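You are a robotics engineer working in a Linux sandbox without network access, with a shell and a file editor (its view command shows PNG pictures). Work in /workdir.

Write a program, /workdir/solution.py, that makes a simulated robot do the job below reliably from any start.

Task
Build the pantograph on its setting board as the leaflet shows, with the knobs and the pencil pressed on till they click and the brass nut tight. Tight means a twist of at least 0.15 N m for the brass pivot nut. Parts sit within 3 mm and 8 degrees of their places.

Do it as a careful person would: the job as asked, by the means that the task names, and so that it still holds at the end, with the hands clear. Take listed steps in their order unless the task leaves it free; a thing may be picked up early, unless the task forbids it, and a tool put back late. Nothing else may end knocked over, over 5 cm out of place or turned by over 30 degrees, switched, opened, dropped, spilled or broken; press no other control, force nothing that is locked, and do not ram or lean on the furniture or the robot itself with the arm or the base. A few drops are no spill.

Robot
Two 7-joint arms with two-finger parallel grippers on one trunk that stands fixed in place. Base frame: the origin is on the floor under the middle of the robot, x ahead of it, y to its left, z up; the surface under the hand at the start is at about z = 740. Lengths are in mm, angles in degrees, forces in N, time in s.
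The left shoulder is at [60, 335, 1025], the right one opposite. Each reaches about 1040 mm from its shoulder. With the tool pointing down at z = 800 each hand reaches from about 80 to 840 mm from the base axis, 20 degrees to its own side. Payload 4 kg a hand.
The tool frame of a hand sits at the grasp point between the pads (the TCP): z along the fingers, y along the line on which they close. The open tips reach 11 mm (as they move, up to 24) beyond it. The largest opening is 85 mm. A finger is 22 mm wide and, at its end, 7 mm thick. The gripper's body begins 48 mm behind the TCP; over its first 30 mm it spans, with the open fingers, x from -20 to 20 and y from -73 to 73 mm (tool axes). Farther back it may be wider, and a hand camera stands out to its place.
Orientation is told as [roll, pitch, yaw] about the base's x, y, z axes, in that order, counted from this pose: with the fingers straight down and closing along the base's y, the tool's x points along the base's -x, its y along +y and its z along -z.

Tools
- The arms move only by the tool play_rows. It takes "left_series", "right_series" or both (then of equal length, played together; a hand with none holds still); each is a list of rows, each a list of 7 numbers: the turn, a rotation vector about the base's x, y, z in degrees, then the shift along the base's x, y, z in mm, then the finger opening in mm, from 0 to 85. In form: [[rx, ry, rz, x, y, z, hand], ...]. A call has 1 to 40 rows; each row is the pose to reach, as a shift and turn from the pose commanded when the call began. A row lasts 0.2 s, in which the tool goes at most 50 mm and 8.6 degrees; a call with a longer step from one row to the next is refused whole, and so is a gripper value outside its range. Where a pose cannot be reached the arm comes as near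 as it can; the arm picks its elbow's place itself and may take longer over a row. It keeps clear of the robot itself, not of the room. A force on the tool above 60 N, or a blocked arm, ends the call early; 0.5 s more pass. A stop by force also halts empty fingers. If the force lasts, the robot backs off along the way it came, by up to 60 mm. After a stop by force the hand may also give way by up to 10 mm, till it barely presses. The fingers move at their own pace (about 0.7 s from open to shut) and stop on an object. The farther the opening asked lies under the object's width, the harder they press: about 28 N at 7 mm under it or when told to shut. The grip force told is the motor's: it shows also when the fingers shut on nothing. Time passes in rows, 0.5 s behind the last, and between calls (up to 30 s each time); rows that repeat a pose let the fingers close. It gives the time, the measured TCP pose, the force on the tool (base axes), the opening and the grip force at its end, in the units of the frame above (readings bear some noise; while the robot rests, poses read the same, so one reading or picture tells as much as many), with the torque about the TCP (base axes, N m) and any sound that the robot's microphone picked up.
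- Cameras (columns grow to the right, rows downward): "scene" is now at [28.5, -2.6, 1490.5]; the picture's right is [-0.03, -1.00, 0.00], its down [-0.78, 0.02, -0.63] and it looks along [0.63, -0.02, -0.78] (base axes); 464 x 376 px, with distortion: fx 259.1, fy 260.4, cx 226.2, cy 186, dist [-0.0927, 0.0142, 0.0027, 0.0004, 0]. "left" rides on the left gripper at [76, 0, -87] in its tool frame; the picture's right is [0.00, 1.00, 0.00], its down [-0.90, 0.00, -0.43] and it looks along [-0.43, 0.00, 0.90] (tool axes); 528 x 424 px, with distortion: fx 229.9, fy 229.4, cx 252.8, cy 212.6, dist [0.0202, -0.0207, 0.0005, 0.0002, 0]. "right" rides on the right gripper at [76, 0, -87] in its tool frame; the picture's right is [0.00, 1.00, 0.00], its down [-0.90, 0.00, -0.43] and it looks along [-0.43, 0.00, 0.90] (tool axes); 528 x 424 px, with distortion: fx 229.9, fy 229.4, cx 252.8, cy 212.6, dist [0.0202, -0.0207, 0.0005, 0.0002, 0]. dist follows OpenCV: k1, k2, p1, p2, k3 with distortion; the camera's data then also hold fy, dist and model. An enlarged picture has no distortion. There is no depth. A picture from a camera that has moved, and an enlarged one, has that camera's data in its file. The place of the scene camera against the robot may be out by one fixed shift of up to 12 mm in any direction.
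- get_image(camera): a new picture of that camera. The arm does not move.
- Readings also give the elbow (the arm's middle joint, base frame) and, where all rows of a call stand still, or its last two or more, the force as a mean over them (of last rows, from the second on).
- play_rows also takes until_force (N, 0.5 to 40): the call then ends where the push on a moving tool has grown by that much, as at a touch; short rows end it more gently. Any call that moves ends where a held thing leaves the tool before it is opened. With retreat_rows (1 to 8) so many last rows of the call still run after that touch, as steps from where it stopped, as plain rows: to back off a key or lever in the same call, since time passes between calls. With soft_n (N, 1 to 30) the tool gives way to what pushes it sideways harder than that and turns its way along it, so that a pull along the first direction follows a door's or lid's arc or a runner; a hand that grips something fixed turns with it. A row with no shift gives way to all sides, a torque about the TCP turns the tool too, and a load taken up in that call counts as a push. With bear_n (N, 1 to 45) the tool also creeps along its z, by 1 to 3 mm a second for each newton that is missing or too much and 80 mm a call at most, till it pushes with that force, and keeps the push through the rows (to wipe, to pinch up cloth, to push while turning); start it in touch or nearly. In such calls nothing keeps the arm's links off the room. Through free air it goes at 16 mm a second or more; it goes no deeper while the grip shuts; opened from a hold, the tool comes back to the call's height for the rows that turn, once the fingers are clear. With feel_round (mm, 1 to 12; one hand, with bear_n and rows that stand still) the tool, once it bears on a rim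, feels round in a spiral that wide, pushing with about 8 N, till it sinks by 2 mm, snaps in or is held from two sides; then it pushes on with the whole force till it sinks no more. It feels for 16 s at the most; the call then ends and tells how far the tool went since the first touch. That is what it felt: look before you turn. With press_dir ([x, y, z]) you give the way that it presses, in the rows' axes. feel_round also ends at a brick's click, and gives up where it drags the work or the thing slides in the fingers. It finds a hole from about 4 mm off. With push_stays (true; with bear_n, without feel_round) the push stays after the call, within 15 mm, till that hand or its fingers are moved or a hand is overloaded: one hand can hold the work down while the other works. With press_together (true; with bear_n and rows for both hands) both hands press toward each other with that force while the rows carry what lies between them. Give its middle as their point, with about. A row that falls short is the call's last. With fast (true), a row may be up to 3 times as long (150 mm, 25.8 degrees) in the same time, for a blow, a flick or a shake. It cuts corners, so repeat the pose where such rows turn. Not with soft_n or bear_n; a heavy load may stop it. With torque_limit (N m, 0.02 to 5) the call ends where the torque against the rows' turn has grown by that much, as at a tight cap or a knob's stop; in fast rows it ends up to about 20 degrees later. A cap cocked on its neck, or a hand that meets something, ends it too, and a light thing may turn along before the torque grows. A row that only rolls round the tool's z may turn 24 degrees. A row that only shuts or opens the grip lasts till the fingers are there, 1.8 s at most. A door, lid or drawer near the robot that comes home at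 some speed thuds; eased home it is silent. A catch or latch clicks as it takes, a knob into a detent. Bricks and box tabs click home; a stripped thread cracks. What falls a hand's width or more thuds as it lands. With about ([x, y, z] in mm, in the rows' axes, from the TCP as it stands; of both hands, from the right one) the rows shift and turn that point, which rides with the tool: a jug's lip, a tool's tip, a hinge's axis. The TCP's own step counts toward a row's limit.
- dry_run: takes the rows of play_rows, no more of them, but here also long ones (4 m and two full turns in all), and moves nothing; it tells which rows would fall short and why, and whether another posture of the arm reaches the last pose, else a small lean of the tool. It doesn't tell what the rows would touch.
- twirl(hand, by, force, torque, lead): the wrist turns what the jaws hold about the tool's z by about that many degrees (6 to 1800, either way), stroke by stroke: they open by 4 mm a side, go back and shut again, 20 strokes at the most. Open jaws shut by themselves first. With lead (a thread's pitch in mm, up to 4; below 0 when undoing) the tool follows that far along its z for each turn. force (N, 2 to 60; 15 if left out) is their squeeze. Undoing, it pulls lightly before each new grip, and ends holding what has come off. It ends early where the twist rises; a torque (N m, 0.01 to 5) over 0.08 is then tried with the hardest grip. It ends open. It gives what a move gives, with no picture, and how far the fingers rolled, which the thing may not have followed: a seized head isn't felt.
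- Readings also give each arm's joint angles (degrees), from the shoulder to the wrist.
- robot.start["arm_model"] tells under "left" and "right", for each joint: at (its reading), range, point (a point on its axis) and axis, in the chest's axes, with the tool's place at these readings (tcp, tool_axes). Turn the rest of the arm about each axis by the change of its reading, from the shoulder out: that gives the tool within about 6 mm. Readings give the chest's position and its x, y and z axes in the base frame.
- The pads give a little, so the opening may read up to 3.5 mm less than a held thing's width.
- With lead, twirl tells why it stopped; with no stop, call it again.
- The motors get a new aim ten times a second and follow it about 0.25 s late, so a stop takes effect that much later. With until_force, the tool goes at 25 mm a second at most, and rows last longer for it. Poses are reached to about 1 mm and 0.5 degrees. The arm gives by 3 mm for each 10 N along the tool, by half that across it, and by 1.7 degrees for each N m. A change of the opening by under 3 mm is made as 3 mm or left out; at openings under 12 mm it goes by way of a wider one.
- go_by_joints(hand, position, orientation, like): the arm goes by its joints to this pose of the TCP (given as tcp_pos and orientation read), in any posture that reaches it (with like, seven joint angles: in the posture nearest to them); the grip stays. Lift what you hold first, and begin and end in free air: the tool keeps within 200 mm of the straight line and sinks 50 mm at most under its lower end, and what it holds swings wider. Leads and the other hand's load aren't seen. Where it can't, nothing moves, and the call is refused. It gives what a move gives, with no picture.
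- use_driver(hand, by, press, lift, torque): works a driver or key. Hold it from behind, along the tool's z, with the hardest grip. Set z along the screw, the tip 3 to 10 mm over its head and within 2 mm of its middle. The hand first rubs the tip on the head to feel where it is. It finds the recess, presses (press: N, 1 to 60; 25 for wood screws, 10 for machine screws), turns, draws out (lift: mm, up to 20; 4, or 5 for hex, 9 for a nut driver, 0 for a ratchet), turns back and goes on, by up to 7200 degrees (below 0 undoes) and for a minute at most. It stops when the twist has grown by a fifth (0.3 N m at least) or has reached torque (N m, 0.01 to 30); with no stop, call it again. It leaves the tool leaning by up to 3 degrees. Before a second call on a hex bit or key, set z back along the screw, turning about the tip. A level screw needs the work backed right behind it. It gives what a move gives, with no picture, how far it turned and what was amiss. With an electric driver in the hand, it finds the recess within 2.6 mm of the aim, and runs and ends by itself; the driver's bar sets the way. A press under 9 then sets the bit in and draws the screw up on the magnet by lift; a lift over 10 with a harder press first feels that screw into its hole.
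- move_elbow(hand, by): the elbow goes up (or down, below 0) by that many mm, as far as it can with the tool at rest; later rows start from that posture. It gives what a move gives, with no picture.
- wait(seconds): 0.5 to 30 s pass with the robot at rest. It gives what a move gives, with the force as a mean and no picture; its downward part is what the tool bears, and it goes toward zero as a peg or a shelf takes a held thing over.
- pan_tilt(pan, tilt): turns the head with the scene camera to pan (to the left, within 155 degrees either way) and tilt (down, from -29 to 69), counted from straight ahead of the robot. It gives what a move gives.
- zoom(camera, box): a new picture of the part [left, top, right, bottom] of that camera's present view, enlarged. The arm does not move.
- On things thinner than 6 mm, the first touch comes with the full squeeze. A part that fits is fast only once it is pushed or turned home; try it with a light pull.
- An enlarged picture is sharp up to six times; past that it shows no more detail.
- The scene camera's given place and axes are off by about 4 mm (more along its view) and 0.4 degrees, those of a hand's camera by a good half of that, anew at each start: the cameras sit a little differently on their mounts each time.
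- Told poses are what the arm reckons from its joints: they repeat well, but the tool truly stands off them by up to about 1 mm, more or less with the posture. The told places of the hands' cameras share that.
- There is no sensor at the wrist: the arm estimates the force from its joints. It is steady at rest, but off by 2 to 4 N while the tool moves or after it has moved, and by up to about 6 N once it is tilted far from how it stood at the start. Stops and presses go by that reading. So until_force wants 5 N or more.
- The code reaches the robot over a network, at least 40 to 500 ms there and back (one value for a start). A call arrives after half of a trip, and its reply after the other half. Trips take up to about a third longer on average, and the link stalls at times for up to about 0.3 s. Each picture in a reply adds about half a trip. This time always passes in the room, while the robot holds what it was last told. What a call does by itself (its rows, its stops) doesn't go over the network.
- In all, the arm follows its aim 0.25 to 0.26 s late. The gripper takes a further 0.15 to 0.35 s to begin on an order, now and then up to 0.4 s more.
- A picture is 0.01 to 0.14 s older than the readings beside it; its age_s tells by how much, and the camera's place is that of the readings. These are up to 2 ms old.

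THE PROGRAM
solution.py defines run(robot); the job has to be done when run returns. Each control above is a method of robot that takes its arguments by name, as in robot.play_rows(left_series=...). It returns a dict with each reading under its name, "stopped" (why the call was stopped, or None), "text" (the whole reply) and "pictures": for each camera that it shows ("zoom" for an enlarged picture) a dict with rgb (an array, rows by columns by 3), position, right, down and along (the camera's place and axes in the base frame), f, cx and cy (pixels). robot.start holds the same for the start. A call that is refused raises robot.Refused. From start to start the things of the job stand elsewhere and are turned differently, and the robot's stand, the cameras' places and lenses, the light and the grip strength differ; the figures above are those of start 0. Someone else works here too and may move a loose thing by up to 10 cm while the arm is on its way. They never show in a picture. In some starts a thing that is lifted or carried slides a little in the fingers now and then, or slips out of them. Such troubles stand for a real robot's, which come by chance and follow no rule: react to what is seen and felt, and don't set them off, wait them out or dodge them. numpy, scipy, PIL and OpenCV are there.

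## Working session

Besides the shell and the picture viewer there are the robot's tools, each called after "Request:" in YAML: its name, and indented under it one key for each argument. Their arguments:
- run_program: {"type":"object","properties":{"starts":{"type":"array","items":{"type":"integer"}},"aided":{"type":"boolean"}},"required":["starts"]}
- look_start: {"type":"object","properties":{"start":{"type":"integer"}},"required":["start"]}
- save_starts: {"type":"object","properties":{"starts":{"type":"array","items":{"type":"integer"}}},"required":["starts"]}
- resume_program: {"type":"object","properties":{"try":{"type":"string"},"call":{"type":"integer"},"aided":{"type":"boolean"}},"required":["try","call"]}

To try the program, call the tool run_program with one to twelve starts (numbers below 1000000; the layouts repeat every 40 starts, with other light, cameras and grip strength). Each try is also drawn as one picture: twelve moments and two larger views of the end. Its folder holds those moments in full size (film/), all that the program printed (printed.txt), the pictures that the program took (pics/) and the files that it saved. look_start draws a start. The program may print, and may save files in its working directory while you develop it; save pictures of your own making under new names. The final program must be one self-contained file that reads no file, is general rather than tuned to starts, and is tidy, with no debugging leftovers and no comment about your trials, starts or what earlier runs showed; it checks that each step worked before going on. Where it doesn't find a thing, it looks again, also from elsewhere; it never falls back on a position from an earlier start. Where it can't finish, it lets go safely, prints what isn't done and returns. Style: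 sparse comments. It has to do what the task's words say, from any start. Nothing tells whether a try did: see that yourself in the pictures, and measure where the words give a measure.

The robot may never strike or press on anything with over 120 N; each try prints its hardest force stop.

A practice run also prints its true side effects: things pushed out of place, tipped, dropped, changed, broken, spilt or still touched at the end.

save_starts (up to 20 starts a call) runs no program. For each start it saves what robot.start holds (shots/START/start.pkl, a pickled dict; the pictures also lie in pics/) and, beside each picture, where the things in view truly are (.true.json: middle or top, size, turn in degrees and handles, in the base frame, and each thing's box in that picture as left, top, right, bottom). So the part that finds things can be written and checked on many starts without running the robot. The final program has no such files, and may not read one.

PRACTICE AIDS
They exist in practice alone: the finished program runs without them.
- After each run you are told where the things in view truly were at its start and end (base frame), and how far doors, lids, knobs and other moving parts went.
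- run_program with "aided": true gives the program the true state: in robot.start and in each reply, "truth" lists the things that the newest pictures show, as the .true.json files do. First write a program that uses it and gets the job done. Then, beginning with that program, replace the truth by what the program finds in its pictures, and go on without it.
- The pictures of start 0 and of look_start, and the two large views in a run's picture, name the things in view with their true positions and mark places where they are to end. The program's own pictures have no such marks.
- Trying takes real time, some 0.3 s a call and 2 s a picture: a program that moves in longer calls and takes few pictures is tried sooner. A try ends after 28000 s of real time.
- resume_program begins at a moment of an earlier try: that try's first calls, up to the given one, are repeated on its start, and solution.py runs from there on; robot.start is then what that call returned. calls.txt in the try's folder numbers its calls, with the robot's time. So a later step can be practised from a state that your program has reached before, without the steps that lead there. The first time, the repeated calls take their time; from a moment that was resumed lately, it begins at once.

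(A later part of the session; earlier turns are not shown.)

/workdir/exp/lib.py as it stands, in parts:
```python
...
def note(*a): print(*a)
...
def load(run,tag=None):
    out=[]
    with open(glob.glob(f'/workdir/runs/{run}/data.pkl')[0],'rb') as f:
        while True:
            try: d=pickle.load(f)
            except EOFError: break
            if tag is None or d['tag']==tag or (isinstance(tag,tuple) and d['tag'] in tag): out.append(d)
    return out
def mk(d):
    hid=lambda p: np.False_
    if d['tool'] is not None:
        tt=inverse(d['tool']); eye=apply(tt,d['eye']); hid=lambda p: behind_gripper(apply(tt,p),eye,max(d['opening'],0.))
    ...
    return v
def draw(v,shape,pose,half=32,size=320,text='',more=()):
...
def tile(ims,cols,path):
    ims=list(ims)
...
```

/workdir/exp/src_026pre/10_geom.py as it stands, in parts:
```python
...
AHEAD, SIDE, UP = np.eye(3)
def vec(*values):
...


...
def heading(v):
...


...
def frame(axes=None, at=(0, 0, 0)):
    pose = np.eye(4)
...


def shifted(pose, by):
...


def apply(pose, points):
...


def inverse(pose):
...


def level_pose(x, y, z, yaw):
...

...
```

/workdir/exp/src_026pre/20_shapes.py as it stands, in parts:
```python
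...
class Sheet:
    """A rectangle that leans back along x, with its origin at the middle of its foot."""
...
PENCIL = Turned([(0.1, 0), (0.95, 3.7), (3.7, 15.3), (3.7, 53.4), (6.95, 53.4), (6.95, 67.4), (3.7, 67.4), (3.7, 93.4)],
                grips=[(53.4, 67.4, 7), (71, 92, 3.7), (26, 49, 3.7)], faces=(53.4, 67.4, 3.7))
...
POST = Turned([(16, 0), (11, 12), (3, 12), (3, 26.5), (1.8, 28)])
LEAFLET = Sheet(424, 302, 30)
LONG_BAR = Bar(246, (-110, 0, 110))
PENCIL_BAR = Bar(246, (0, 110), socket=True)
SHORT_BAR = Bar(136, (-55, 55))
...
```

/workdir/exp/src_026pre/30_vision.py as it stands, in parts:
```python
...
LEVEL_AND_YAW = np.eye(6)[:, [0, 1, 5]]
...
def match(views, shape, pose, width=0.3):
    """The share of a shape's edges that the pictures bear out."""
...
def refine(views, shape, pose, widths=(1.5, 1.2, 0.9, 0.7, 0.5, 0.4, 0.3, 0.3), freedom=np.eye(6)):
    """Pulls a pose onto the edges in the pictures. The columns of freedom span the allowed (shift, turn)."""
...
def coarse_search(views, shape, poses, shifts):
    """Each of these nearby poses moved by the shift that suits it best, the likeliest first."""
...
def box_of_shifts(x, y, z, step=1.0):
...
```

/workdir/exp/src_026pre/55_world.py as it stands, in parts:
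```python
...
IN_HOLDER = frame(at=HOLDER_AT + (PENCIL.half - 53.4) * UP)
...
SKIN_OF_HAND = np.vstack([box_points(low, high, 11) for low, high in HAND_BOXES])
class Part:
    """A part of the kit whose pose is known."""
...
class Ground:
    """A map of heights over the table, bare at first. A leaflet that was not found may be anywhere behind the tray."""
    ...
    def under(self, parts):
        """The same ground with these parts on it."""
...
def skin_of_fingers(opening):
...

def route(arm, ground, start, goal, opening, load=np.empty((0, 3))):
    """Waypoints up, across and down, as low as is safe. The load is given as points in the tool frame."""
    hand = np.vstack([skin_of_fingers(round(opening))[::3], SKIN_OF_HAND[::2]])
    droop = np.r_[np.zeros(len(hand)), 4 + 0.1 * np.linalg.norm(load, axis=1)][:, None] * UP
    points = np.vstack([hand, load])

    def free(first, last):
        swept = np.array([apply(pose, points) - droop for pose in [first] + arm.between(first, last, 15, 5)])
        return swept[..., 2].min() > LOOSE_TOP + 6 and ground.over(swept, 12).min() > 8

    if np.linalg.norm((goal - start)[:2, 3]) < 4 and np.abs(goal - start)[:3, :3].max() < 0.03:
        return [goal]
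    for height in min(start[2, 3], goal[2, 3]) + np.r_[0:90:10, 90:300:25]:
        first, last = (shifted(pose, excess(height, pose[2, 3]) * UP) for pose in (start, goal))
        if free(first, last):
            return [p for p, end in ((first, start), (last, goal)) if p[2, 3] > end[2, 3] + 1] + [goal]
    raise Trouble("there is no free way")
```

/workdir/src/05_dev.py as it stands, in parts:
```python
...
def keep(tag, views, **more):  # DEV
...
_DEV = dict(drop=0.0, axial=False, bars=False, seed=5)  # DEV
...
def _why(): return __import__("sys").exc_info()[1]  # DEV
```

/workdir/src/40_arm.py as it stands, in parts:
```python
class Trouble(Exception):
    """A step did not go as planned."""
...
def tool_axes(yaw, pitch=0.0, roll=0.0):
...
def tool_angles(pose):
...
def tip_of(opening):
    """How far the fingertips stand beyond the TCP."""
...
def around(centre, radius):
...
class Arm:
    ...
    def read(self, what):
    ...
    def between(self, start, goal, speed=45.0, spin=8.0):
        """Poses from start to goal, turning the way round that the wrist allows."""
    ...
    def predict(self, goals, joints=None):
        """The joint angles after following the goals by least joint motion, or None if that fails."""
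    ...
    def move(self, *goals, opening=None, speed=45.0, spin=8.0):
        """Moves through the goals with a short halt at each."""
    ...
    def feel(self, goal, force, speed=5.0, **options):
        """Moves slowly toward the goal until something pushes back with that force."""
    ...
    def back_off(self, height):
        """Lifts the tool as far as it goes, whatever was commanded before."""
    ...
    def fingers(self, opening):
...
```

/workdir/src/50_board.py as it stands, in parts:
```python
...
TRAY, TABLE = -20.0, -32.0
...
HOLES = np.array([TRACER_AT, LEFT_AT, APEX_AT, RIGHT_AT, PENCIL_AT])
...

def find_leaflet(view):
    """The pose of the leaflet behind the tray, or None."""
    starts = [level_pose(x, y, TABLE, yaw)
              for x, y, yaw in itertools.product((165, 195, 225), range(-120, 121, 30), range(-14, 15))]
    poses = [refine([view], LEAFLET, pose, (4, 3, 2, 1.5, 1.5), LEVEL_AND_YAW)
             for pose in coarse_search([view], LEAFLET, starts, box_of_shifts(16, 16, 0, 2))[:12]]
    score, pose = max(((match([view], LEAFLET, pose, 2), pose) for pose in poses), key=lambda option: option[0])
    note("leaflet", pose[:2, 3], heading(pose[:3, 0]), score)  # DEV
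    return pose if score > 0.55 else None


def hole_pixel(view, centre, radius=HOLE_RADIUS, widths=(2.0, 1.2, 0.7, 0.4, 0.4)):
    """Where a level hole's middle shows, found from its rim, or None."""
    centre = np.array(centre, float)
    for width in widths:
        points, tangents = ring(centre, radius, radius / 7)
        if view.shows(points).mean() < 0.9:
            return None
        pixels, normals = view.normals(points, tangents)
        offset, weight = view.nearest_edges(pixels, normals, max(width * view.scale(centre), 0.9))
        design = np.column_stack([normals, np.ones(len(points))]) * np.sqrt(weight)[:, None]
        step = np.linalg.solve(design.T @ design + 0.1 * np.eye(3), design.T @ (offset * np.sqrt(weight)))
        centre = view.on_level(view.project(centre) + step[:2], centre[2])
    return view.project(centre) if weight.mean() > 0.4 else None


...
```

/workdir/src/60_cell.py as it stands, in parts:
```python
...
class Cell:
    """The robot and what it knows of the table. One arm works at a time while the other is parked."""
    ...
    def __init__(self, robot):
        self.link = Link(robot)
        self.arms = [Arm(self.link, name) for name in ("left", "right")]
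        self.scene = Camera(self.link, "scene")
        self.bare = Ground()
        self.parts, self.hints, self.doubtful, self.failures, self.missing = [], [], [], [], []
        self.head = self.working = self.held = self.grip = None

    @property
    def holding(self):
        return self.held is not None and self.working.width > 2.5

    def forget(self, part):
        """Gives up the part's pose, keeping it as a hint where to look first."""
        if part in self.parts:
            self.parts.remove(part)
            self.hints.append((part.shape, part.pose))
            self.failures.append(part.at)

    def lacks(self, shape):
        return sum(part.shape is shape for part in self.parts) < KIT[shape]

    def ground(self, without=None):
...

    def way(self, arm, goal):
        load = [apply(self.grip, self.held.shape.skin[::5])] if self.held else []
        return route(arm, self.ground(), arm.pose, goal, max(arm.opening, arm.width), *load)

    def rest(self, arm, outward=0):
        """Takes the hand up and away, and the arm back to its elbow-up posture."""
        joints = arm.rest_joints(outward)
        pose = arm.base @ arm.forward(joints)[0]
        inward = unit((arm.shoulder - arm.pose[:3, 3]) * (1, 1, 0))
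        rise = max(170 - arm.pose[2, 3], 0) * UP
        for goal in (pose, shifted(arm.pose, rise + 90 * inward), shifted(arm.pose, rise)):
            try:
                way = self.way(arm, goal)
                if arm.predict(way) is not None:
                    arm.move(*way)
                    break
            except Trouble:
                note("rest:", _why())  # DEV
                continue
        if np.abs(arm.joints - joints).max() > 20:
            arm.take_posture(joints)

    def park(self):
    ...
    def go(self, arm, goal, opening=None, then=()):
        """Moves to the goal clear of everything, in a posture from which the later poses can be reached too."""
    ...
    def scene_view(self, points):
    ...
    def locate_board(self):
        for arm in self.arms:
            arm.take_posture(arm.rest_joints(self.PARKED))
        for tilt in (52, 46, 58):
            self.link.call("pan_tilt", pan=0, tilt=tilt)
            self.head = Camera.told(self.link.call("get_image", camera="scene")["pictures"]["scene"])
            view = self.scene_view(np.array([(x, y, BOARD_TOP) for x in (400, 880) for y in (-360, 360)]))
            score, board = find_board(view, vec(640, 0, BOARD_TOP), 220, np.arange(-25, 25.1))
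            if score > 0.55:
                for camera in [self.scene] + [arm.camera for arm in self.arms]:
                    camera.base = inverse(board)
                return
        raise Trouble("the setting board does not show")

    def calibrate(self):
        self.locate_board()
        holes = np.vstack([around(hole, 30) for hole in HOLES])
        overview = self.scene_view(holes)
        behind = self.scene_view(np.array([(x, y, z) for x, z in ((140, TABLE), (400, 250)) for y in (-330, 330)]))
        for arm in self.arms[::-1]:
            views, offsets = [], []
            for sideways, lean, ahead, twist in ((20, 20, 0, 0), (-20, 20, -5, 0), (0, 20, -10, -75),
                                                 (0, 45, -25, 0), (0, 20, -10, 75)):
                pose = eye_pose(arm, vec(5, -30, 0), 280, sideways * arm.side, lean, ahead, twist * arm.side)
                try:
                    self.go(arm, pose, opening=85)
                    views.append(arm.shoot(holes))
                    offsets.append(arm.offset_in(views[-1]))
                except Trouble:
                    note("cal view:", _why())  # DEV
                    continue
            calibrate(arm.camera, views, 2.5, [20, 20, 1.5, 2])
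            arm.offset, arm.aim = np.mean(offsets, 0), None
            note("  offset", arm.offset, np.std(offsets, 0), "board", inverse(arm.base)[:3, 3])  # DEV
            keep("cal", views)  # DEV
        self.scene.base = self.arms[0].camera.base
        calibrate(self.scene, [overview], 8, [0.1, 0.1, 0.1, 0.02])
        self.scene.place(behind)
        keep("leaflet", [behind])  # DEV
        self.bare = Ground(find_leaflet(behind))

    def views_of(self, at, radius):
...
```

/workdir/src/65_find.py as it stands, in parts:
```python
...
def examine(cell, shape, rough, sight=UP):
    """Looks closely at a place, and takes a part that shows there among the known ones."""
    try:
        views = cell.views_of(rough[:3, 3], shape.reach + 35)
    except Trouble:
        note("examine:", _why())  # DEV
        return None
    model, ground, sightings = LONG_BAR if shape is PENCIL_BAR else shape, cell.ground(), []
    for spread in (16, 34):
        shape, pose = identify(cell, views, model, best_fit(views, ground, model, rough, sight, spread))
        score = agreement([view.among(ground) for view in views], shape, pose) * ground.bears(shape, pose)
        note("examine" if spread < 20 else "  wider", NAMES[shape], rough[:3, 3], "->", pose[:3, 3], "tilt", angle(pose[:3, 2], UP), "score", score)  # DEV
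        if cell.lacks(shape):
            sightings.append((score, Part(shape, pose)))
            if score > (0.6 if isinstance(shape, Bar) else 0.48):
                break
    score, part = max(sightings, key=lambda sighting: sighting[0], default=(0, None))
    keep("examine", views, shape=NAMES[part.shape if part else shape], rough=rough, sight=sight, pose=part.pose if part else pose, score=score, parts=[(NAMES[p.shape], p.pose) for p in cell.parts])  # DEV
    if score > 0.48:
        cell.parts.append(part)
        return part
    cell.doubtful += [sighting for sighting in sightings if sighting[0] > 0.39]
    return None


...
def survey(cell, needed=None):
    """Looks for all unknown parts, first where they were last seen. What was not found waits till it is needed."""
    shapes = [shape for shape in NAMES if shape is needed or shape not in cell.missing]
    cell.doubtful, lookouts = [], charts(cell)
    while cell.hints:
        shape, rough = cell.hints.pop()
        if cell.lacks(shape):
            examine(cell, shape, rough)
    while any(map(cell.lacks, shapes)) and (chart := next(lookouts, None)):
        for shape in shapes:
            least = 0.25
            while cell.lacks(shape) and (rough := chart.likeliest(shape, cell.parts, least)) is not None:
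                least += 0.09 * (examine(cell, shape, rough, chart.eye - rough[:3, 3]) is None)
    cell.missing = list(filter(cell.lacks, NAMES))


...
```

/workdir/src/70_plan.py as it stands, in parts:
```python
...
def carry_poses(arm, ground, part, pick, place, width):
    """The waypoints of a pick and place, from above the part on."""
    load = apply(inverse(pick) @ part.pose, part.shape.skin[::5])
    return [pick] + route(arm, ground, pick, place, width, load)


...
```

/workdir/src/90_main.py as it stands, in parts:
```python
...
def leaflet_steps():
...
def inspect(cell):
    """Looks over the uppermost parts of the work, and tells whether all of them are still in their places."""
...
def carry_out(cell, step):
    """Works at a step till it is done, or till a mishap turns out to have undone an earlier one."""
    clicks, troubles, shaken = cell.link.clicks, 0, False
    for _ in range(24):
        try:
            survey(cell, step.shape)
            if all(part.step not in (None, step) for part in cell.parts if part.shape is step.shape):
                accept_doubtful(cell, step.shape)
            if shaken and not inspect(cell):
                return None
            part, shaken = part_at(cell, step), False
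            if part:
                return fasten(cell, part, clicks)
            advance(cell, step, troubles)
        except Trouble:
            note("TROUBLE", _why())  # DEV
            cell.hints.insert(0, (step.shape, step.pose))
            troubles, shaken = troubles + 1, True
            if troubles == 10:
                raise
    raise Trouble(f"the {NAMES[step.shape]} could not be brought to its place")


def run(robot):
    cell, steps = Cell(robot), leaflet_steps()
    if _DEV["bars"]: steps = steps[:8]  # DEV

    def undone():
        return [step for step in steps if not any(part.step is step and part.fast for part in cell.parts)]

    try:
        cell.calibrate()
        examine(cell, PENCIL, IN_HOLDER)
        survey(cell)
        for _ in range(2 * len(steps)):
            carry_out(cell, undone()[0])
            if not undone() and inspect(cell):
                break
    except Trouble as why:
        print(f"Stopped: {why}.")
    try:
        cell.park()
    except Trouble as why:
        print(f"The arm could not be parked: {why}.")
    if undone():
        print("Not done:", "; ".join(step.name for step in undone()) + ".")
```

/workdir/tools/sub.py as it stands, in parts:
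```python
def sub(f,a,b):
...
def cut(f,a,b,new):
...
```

```bash
cd /workdir && cat exp/lib.py; cat exp/e5.py | head -40
```

```text
import sys,pickle,time,glob
exec(''.join(open(f).read() for f in sorted(glob.glob('/workdir/src/[0-8]*.py'))))
def note(*a): print(*a)
SH={'white glide':GLIDE,'red tracer':TRACER,'pivot knob':KNOB,'brass pivot nut':NUT,'collared pencil':PENCIL}
def load(run,tag=None):
    out=[]
    with open(glob.glob(f'/workdir/runs/{run}/data.pkl')[0],'rb') as f:
        while True:
            try: d=pickle.load(f)
            except EOFError: break
            if tag is None or d['tag']==tag or (isinstance(tag,tuple) and d['tag'] in tag): out.append(d)
    return out
def mk(d):
    hid=lambda p: np.False_
    if d['tool'] is not None:
        tt=inverse(d['tool']); eye=apply(tt,d['eye']); hid=lambda p: behind_gripper(apply(tt,p),eye,max(d['opening'],0.))
    v=View(d['rgb'],d['focal'],d['centre'],hid); v.eye,v.axes,v.told,v.tool,v.opening=d['eye'],d['axes'],d['told'],d['tool'],d['opening']
    return v
def draw(v,shape,pose,half=32,size=320,text='',more=()):
    im=np.clip(255*(v.rgb/255.)**0.6,0,255).astype(np.uint8)
    c=v.project(pose[:3,3]); k=size/(2*half*v.scale(pose[:3,3]))
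    im=cv2.warpAffine(im,np.float32([[k,0,size/2-k*c[0]],[0,k,size/2-k*c[1]]]),(size,size),flags=cv2.INTER_CUBIC)
    for (s,p),col in zip([(shape,pose)]+list(more),[(0,255,255),(0,255,0),(255,0,255)]*3):
        if s is None: continue
        P,T=seen_edges(v,s,p)
        for u in (v.project(P)-c)*k+size/2: cv2.circle(im,(int(round(u[0])),int(round(u[1]))),1,col,-1)
    cv2.putText(im,text,(3,12),0,0.42,(255,255,0),1)
    return im
def tile(ims,cols,path):
    ims=list(ims)
    while len(ims)%cols: ims.append(ims[0]*0)
    cv2.imwrite(path,np.vstack([np.hstack(ims[i:i+cols]) for i in range(0,len(ims),cols)])[...,::-1])
SH.update({n:s for s,n in NAMES.items()})
BARE=Ground()
def gr(d): return BARE.under([Part(SH[n],p) for n,p in d.get('parts',[])])
# re-run the examine fit on saved views and plan the next move
exec(open('/workdir/exp/lib.py').read())
exec(open('/workdir/src/90_main.py').read())
np.set_printoptions(precision=1,suppress=True,linewidth=200)
class R:
    Refused=Exception
run=sys.argv[1]
R.start=pickle.load(open(f"/workdir/shots/{run.split('start')[1]}/start.pkl",'rb'))
cell=Cell(R); ims=[]
cal=load(run,'cal')
for arm,c in zip(cell.arms[::-1],cal):
    v=c['views'][0]; arm.camera.base=frame(v['axes'].T,v['eye'])@inverse(v['told'])
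steps=leaflet_steps()
for d in [d for d in load(run,'examine') if any(abs(d['time']-float(t))<0.3 for t in sys.argv[2].split(','))]:
    V=[mk(v) for v in d['views']]; sh=SH[d['shape']]; t0=time.time()
    cell.parts=[Part(SH[n],p) for n,p in d['parts']]
    for s in steps: part_at(cell,s)
    g=cell.ground(); m=LONG_BAR if sh is PENCIL_BAR else sh
    for sp in (16,34):
        s2,p=identify(cell,V,m,best_fit(V,g,m,d['rough'],d['sight'],sp)); s=float(agreement([v.among(g) for v in V],s2,p)*g.bears(s2,p))
        if s>0.48: break
    print(NAMES[s2],round(d['score'],2),'->',round(s,2),p[:3,3],round(angle(p[:3,2],UP)),round(time.time()-t0,1))
    ims+=[draw(v,s2,p,min(s2.reach+30,150),400,f"{run} {d['time']:.0f} {s:.2f}") for v in V]
    if s>0.48:
        cell.parts.append(Part(s2,p)); t0=time.time()
        step=[st for st in steps if st.shape is s2 and not part_at(cell,st)][0]
        part,plan,mount=choose(cell,step,0)
        print('  ',NAMES[part.shape],mount,plan and (plan.arm.name,round(plan.price,1),tool_angles(plan.pick),tool_angles(plan.place),plan.target[:3,3],round(angle(plan.target[:3,2],UP)),plan.width,plan.opening,(inverse(part.pose)@plan.pick)[:3,3]),round(time.time()-t0,1))
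        if plan is None:
            t0=time.time(); a,tool,sh=best_drag(cell.arms,cell.ground(part),part,0); print('   drag',a.name,tool[:3,3],tool_angles(tool),sh,round(time.time()-t0,1))
        if plan and plan.target[2,3]>100:
            taker=[a for a in cell.arms if a is not plan.arm][0]; grip=inverse(plan.place)@plan.target
            tool=shifted(plan.target@rolled(180)@inverse(grip)@frame(at=3*UP),50*UP)
            print('   taker',tool_angles(tool),taker.predict([tool@frame(at=-110*UP),tool],taker.rest_joints(45)))
tile(ims,4,'/workdir/view/a.png')
```

```bash
cd /workdir && cat > exp/c1.py <<'EOF'
exec(open('/workdir/exp/lib.py').read())
np.set_printoptions(precision=1,suppress=True,linewidth=200)
class R: Refused=Exception
R.start=pickle.load(open("/workdir/shots/21/start.pkl",'rb'))
cell=Cell(R)
for a in cell.arms: a.camera.base=inverse(level_pose(646,90,772,0))
arm=cell.arms[1]
pencil=Part(PENCIL,IN_HOLDER); g=Ground(level_pose(172.45,43.5,TABLE,3.1)).under([pencil])
st=level_pose(0,0,0,-135)@frame(tool_axes(0,10))@frame(at=(9,0,-tip_of(0)))
start=shifted(st,vec(14.85,-70,42+52.5)+vec(1,1,0)); goal=frame(tool_axes(120),(77.6,-365.3,-13+20.4+45))
for op in (0,45):
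    way=route(arm,g,start,goal,op); print(op,[w[:3,3] for w in way])
    poses=sum((arm.between(a,b,3,1) for a,b in zip([start]+way,way)),[])
    for real in (0,45):
        pts=np.vstack([skin_of_fingers(real),SKIN_OF_HAND]); P=apply(pencil.pose,PENCIL.skin)
        d=[np.linalg.norm(apply(p,pts)[:,None]-P[::5],axis=-1).min() for p in poses]; i=np.argmin(d)
        print('  fingers',real,'nearest',round(d[i],1),'at',poses[i][:3,3],tool_angles(poses[i]))
EOF
python3 exp/c1.py
```

```text
0 [array([  77.6, -365.3,   82.4]), array([  77.6, -365.3,   52.4])]
  fingers 0 nearest 16.2 at [  66.  -305.9   89.9] [  0.    2.  140.8]
  fingers 45 nearest 0.2 at [  67.7 -314.4   88.8] [  0.    1.7 137.8]
45 [array([  77.6, -365.3,  112.4]), array([  77.6, -365.3,   52.4])]
  fingers 0 nearest 22.4 at [  65.5 -303.1  114. ] [  0.    2.1 141.8]
  fingers 45 nearest 16.2 at [  68.2 -317.3  113.6] [  0.    1.6 136.8]
```

```bash
cd /workdir && for d in runs/02[0-7]_*; do awk -v n=$(basename $d) '/ wider /{ if ($NF<0.48) k++ } {t=$1} END{ if (k>8) print n, k, t}' $d/log.txt; done; grep -h "leaflet" runs/02[67]*/log.txt | awk '{print $NF}' | sort -n | tr '\n' ' '
```

```text
020_start0 27 1022.9
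020_start22 10 1713.7
020_start3 14 1300.0
021_start11 69 1177.1
021_start2 41 1413.3
022_start9 9 705.1
023_start12 20 1034.8
024_start18 19 1152.1
025_start48 10 784.5
027_start101 530 9736.5
0.96 0.97 0.97 0.97 0.97 0.97 0.97 0.97 0.97 0.97 0.98 0.98 0.98 0.98 0.98 0.98 0.98 0.98 0.98 0.98 0.98 0.98 0.99 0.99 
```

```bash
cd /workdir && python3 - <<'EOF'
exec(open('tools/sub.py').read())
# paths clear for all openings on the way
sub('55_world.py','''def route(arm, ground, start, goal, opening, load=np.empty((0, 3))):
    """Waypoints up, across and down, as low as is safe. The load is given as points in the tool frame."""
    hand = np.vstack([skin_of_fingers(round(opening))[::3], SKIN_OF_HAND[::2]])
''','''def route(arm, ground, start, goal, openings, load=np.empty((0, 3))):
    """Waypoints up, across and down, as low as is safe. The load is given as points in the tool frame."""
    sweep = np.linspace(min(openings), max(openings), 1 + int(np.ceil(np.ptp(openings) / 30)))
    hand = np.vstack([skin_of_fingers(round(opening))[::3] for opening in sweep] + [SKIN_OF_HAND[::2]])
''')
sub('70_plan.py','route(arm, ground, pick, place, width, load)','route(arm, ground, pick, place, [width], load)')
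sub('60_cell.py','''    def way(self, arm, goal):
        load = [apply(self.grip, self.held.shape.skin[::5])] if self.held else []
        return route(arm, self.ground(), arm.pose, goal, max(arm.opening, arm.width), *load)
''','''    def way(self, arm, goal, opening=None):
        load = [apply(self.grip, self.held.shape.skin[::5])] if self.held else []
        openings = [arm.width, max(arm.opening, arm.width) if opening is None else opening]
        return route(arm, self.ground(), arm.pose, goal, openings, *load)
''')
sub('60_cell.py','''        way = self.way(arm, goal)
        if arm.predict(way + list(then))''','''        way = self.way(arm, goal, opening)
        if arm.predict(way + list(then))''')
sub('60_cell.py','''            way = self.way(arm, goal)
            if arm.predict(way) is None:''','''            way = self.way(arm, goal, opening)
            if arm.predict(way) is None:''')
# the board is measured again
sub('20_shapes.py','LEAFLET = Sheet(424, 302, 30)\n','LEAFLET = Sheet(424, 302, 30)\nBOARD = Sheet(350, 240, 90)\n')
cut('50_board.py','def find_leaflet(view):','def hole_pixel','''def find_sheet(view, sheet, foot, reach):
    """The pose of the leaflet or the board's top, whose foot lies within that reach along x and y, or None."""
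    starts = [level_pose(*(foot + shift), yaw) for shift in box_of_shifts(*reach, 0, 30) for yaw in range(-14, 15)]
    poses = [refine([view], sheet, pose, (4, 3, 2, 1.5, 1.5), LEVEL_AND_YAW)
             for pose in coarse_search([view], sheet, starts, box_of_shifts(16, 16, 0, 2))[:12]]
    score, pose = max(((match([view], sheet, pose, 2), pose) for pose in poses), key=lambda option: option[0])
    note("leaflet" if sheet is LEAFLET else "board", pose[:2, 3], heading(pose[:3, 0]), score)  # DEV
    return pose if score > 0.55 else None


''')
sub('60_cell.py','''        self.head = self.working = self.held = self.grip = None
''','''        self.head = self.leaflet = self.outline = self.working = self.held = self.grip = None
        self.vain_looks = 0
''')
sub('60_cell.py','''                for camera in [self.scene] + [arm.camera for arm in self.arms]:
                    camera.base = inverse(board)
                return
        raise Trouble("the setting board does not show")
''','''                return self.move_frame(board)
        raise Trouble("the setting board does not show")

    def move_frame(self, board):
        for camera in [self.scene] + [arm.camera for arm in self.arms]:
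            camera.base = inverse(board) @ camera.base
        for arm in self.arms:
            arm.aim = None

    def follow_board(self):
        """Measures the board's outline from the head. If it has shifted, the world frame goes along."""
        self.park()
        view = self.scene_view(around(np.zeros(3), 290))
        keep("board", [view])  # DEV
        seen = find_sheet(view, BOARD, vec(-120, 0, 0), (90, 90))
        if self.outline is None:
            self.outline = seen
        elif seen is not None and np.abs(apply(seen @ inverse(self.outline), HOLES) - HOLES).max() > 1.5:
            board = seen @ inverse(self.outline)
            note("BOARD MOVED", board[:2, 3], heading(board[:3, 0]))  # DEV
            self.move_frame(board)
            self.leaflet = None if self.leaflet is None else inverse(board) @ self.leaflet
            self.bare = Ground(self.leaflet)
            for part in [part for part in self.parts if part.step is None]:
                self.forget(part)
''')
sub('60_cell.py','''        holes = np.vstack([around(hole, 30) for hole in HOLES])
''','''        holes = np.vstack([around(hole, 30) for hole in HOLES])
''')
sub('60_cell.py','''        self.bare = Ground(find_leaflet(behind))
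''','''        self.leaflet = find_sheet(behind, LEAFLET, vec(195, 0, TABLE), (30, 120))
        self.bare = Ground(self.leaflet)
        self.follow_board()
''')
EOF
cat > exp/c2.py <<'EOF'
exec(open('/workdir/exp/lib.py').read())
np.set_printoptions(precision=2,suppress=True,linewidth=200)
ims=[]
for run in sys.argv[1:]:
    ds=load(run,'scene'); print(run,len(ds))
    for d in ds[:3]+ds[3:][-1:]:
        v=mk(d['views'][1]); t0=time.time(); print(' ',d['time'],end=' ')
        p=find_sheet(v,BOARD,vec(-120,0,0),(90,90))
        if p is not None and d is ds[-1]: ims.append(draw(v,BOARD,p,330,500,run))
print(time.time()-t0); tile(ims[:6],3,'/workdir/view/a.png')
EOF
python3 exp/c2.py 027_start101 027_start94 027_start97 027_start100 026_start90 026_start80 026_start88 025_start48 025_start54 025_start41
```

```text
027_start101 52
  87.9 board [-120.18   -0.08] 0.009391486197192819 0.971565860422243
  653.6 board [-152.15   19.66] 1.8419020604022112 0.9275972060862447
  693.1 board [-152.15   19.66] 1.8421074136759794 0.9266960193161765
  9397.0 board [-152.97   19.78] 1.8557524506777263 0.9253592056496072
027_start94 2
  94.0 board [-119.78    0.23] 0.0013166289418003038 0.9872767871829546
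  552.9 board [-118.71    0.09] 0.0010863081202953885 0.9670877028400733
027_start97 2
  92.2 board [-119.81    0.25] 0.035189074709099724 0.9804120662651759
  464.7 board [-119.8     0.23] 0.036853797888887235 0.9506729089691209
027_start100 2
  80.3 board [-120.08    0.2 ] 0.02078176794451289 0.9820842615055764
  521.4 board [-119.64    0.39] 0.022324271976419556 0.9626638065013685
026_start90 3
  88.5 board [-120.15    0.28] -0.0040555447524590425 0.9818138045694177
  235.2 board [-120.15    0.28] -0.005768633830353732 0.9816763416737604
  382.9 board [-120.13    0.26] -0.003061054154380134 0.9727032962071167
026_start80 2
  78.8 board [-120.03    0.3 ] 0.020238784449334062 0.9806576332824315
  439.7 board [-119.66    0.4 ] 0.01112778047376061 0.950502570855674
026_start88 4
  82.3 board [-119.88    0.22] 0.03436951936751295 0.9837660633715319
  403.6 board [-119.79    0.18] 0.041415897854271126 0.9620671102420217
  466.1 board [-119.79    0.17] 0.04306322717105433 0.961561675652921
  526.8 board [-119.8     0.21] 0.04248414474919363 0.9630656960660801
025_start48 19
  83.9 board [-120.13    0.01] 0.010943144705860537 0.9700446673975989
  306.7 board [-120.08   -0.01] 0.005795862799379144 0.9592129140000696
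  306.7 board [-120.08   -0.01] 0.006128804688110029 0.9599696974972799
  745.4 board [-120.09   -0.01] 0.007105482919695945 0.9606982633330347
025_start54 1
  78.6 board [-119.67    0.2 ] 0.02468440290864846 0.9839002534121629
025_start41 1
  77.0 board [-120.03    0.15] 0.010783467218824503 0.9862548503482838
0.5054609775543213
```

View /workdir/view/a.png

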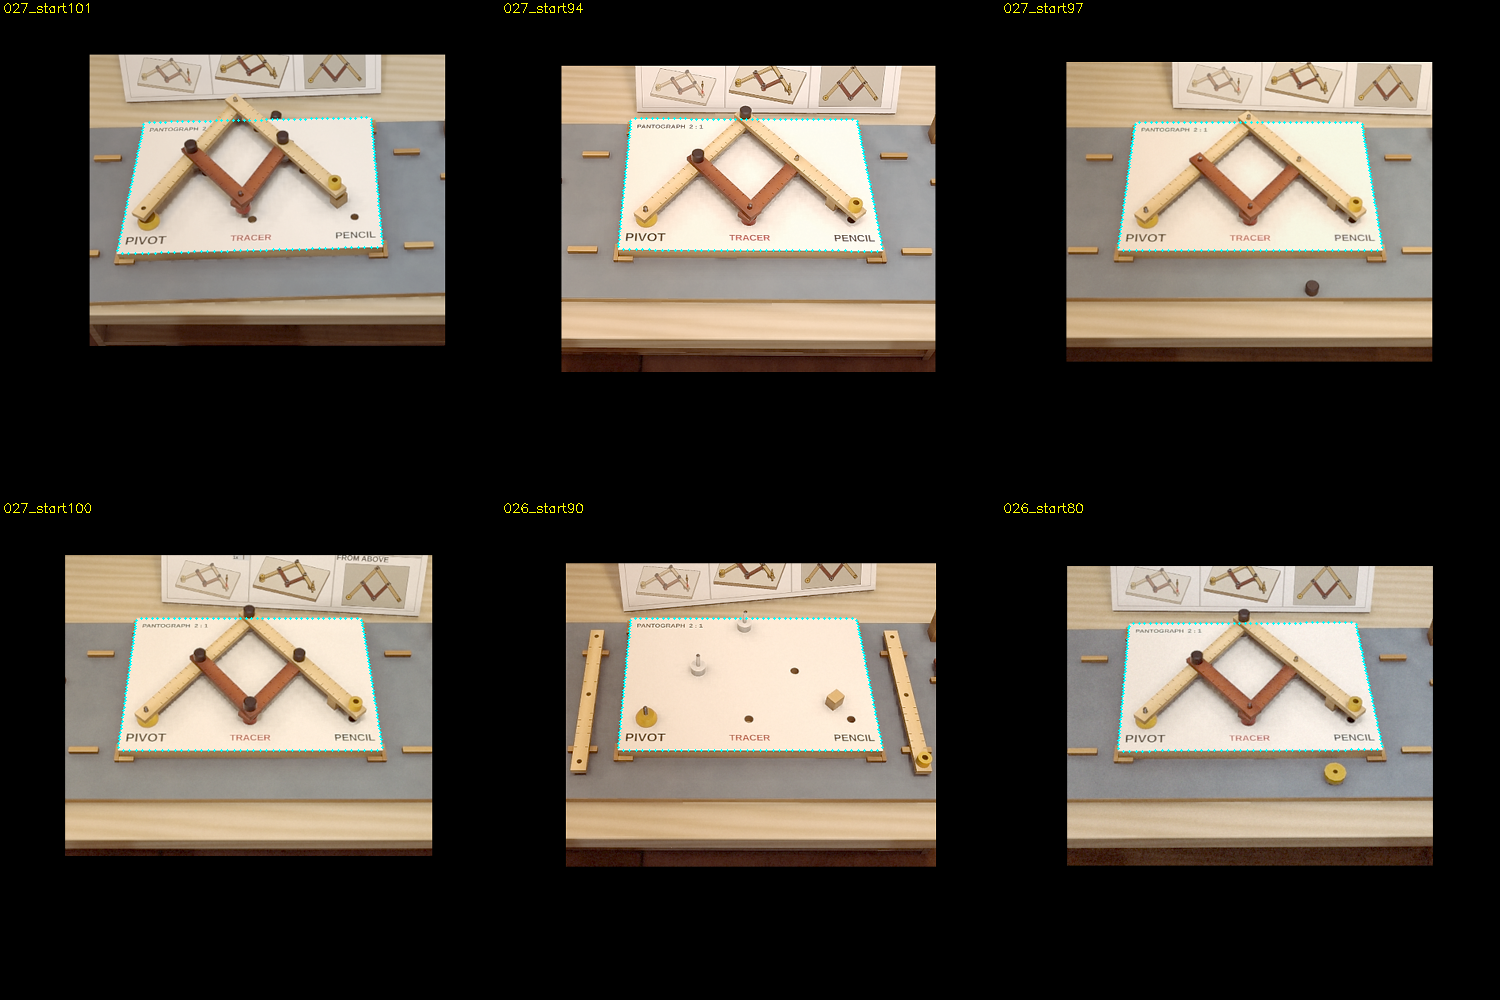

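```bash
cd /workdir && python3 - <<'EOF'
exec(open('tools/sub.py').read())
cut('60_cell.py','    def follow_board(self):','    def calibrate(self):','''    def follow_board(self):
        """Measures the board's outline from the head. If it has shifted, the world frame goes along."""
        self.park()
        view, foot = self.scene_view(around(np.zeros(3), 290)), vec(-120, 0, 0)
        keep("board", [view])  # DEV
        seen = find_sheet(view, BOARD, foot, (90, 90))
        board = np.eye(4) if seen is None else seen @ frame(at=-foot)
        if np.abs(apply(board, HOLES) - HOLES).max() > 1.5:
            note("BOARD MOVED", board[:2, 3], heading(board[:3, 0]))  # DEV
            self.move_frame(board)
            self.leaflet = None if self.leaflet is None else inverse(board) @ self.leaflet
            self.bare = Ground(self.leaflet)
            for part in [part for part in self.parts if part.step is None]:
                self.forget(part)

''')
sub('60_cell.py','''        self.bare = Ground(self.leaflet)
        self.follow_board()
''','''        self.bare = Ground(self.leaflet)
''')
sub('60_cell.py','self.head = self.leaflet = self.outline = self.working','self.head = self.leaflet = self.working')
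sub('65_find.py','''    cell.doubtful += [sighting for sighting in sightings if sighting[0] > 0.39]
''','''    cell.doubtful += [sighting for sighting in sightings if sighting[0] > 0.39]
    cell.vain_looks += 1
''')
sub('65_find.py','''    while any(map(cell.lacks, shapes)) and (chart := next(lookouts, None)):
''','''    while any(map(cell.lacks, shapes)) and cell.patient and (chart := next(lookouts, None)):
''')
sub('60_cell.py','''    def forget(self, part):''','''    @property
    def patient(self):
        """Whether searching is still worth while."""
        return self.vain_looks < 70

    def forget(self, part):''')
sub('90_main.py','''        try:
            survey(cell, step.shape)
''','''        try:
            _shove(cell, step)  # DEV
            if shaken:
                cell.follow_board()
            survey(cell, step.shape)
''')
sub('90_main.py','''            if not undone() and inspect(cell):
                break
''','''            if not undone():
                cell.follow_board()
                if inspect(cell):
                    break
''')
s=open('src/05_dev.py').read()
s+='''def _shove(cell, step):  # DEV
    if not _DEV.get("shove"): return  # DEV
    rng = _DEV.setdefault("rng2", _np.random.default_rng(int(abs(cell.link.robot.start["left_tcp_pos"][0]) * 10) + _DEV.get("seed", 0)))  # DEV
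    when = _DEV.setdefault("when", [s.name for s in _np.array(leaflet_steps() + [None], object)[[int(rng.integers(1, 8)), int(rng.integers(8, 14))]]])  # DEV
    if step.name not in when: return  # DEV
    when.remove(step.name); side = int(rng.choice([-1, 1])); by = rng.choice([3, 5, 8, 15]); arm = cell.arms[int(side < 0)]  # DEV
    at = vec(rng.uniform(-85, 30), side * 190, -15)  # DEV
    tool = frame(tool_axes(180), at + tip_of(0) * UP)  # DEV
    try:  # DEV
        cell.go(arm, shifted(tool, 70 * UP), then=[tool]); arm.fingers(0); arm.feel(tool, 8)  # DEV
        arm.move(shifted(arm.pose, -side * (8 + by) * SIDE), speed=2); arm.move(shifted(arm.pose, side * 4 * SIDE), speed=2)  # DEV
    except Trouble: note("shove:", _why())  # DEV
    note("SABOTAGE shove", at, by, arm.force); arm.back_off(80)  # DEV
'''
s=s.replace('seed=5)','seed=5, shove=True)')
s=s.replace('[s.name for s in _np.array(leaflet_steps() + [None], object)[[int(rng.integers(1, 8)), int(rng.integers(8, 14))]]]','[leaflet_steps()[int(i)].name for i in (rng.integers(1, 8), rng.integers(8, 14))]')
open('src/05_dev.py','w').write(s)
EOF
tools/build.sh dev; python3 tools/names.py | grep -v "unused local"; python3 -c "import solution"
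```

```text
2154 solution.py
undefined []
unused ['_']
unused methods []
long []
```

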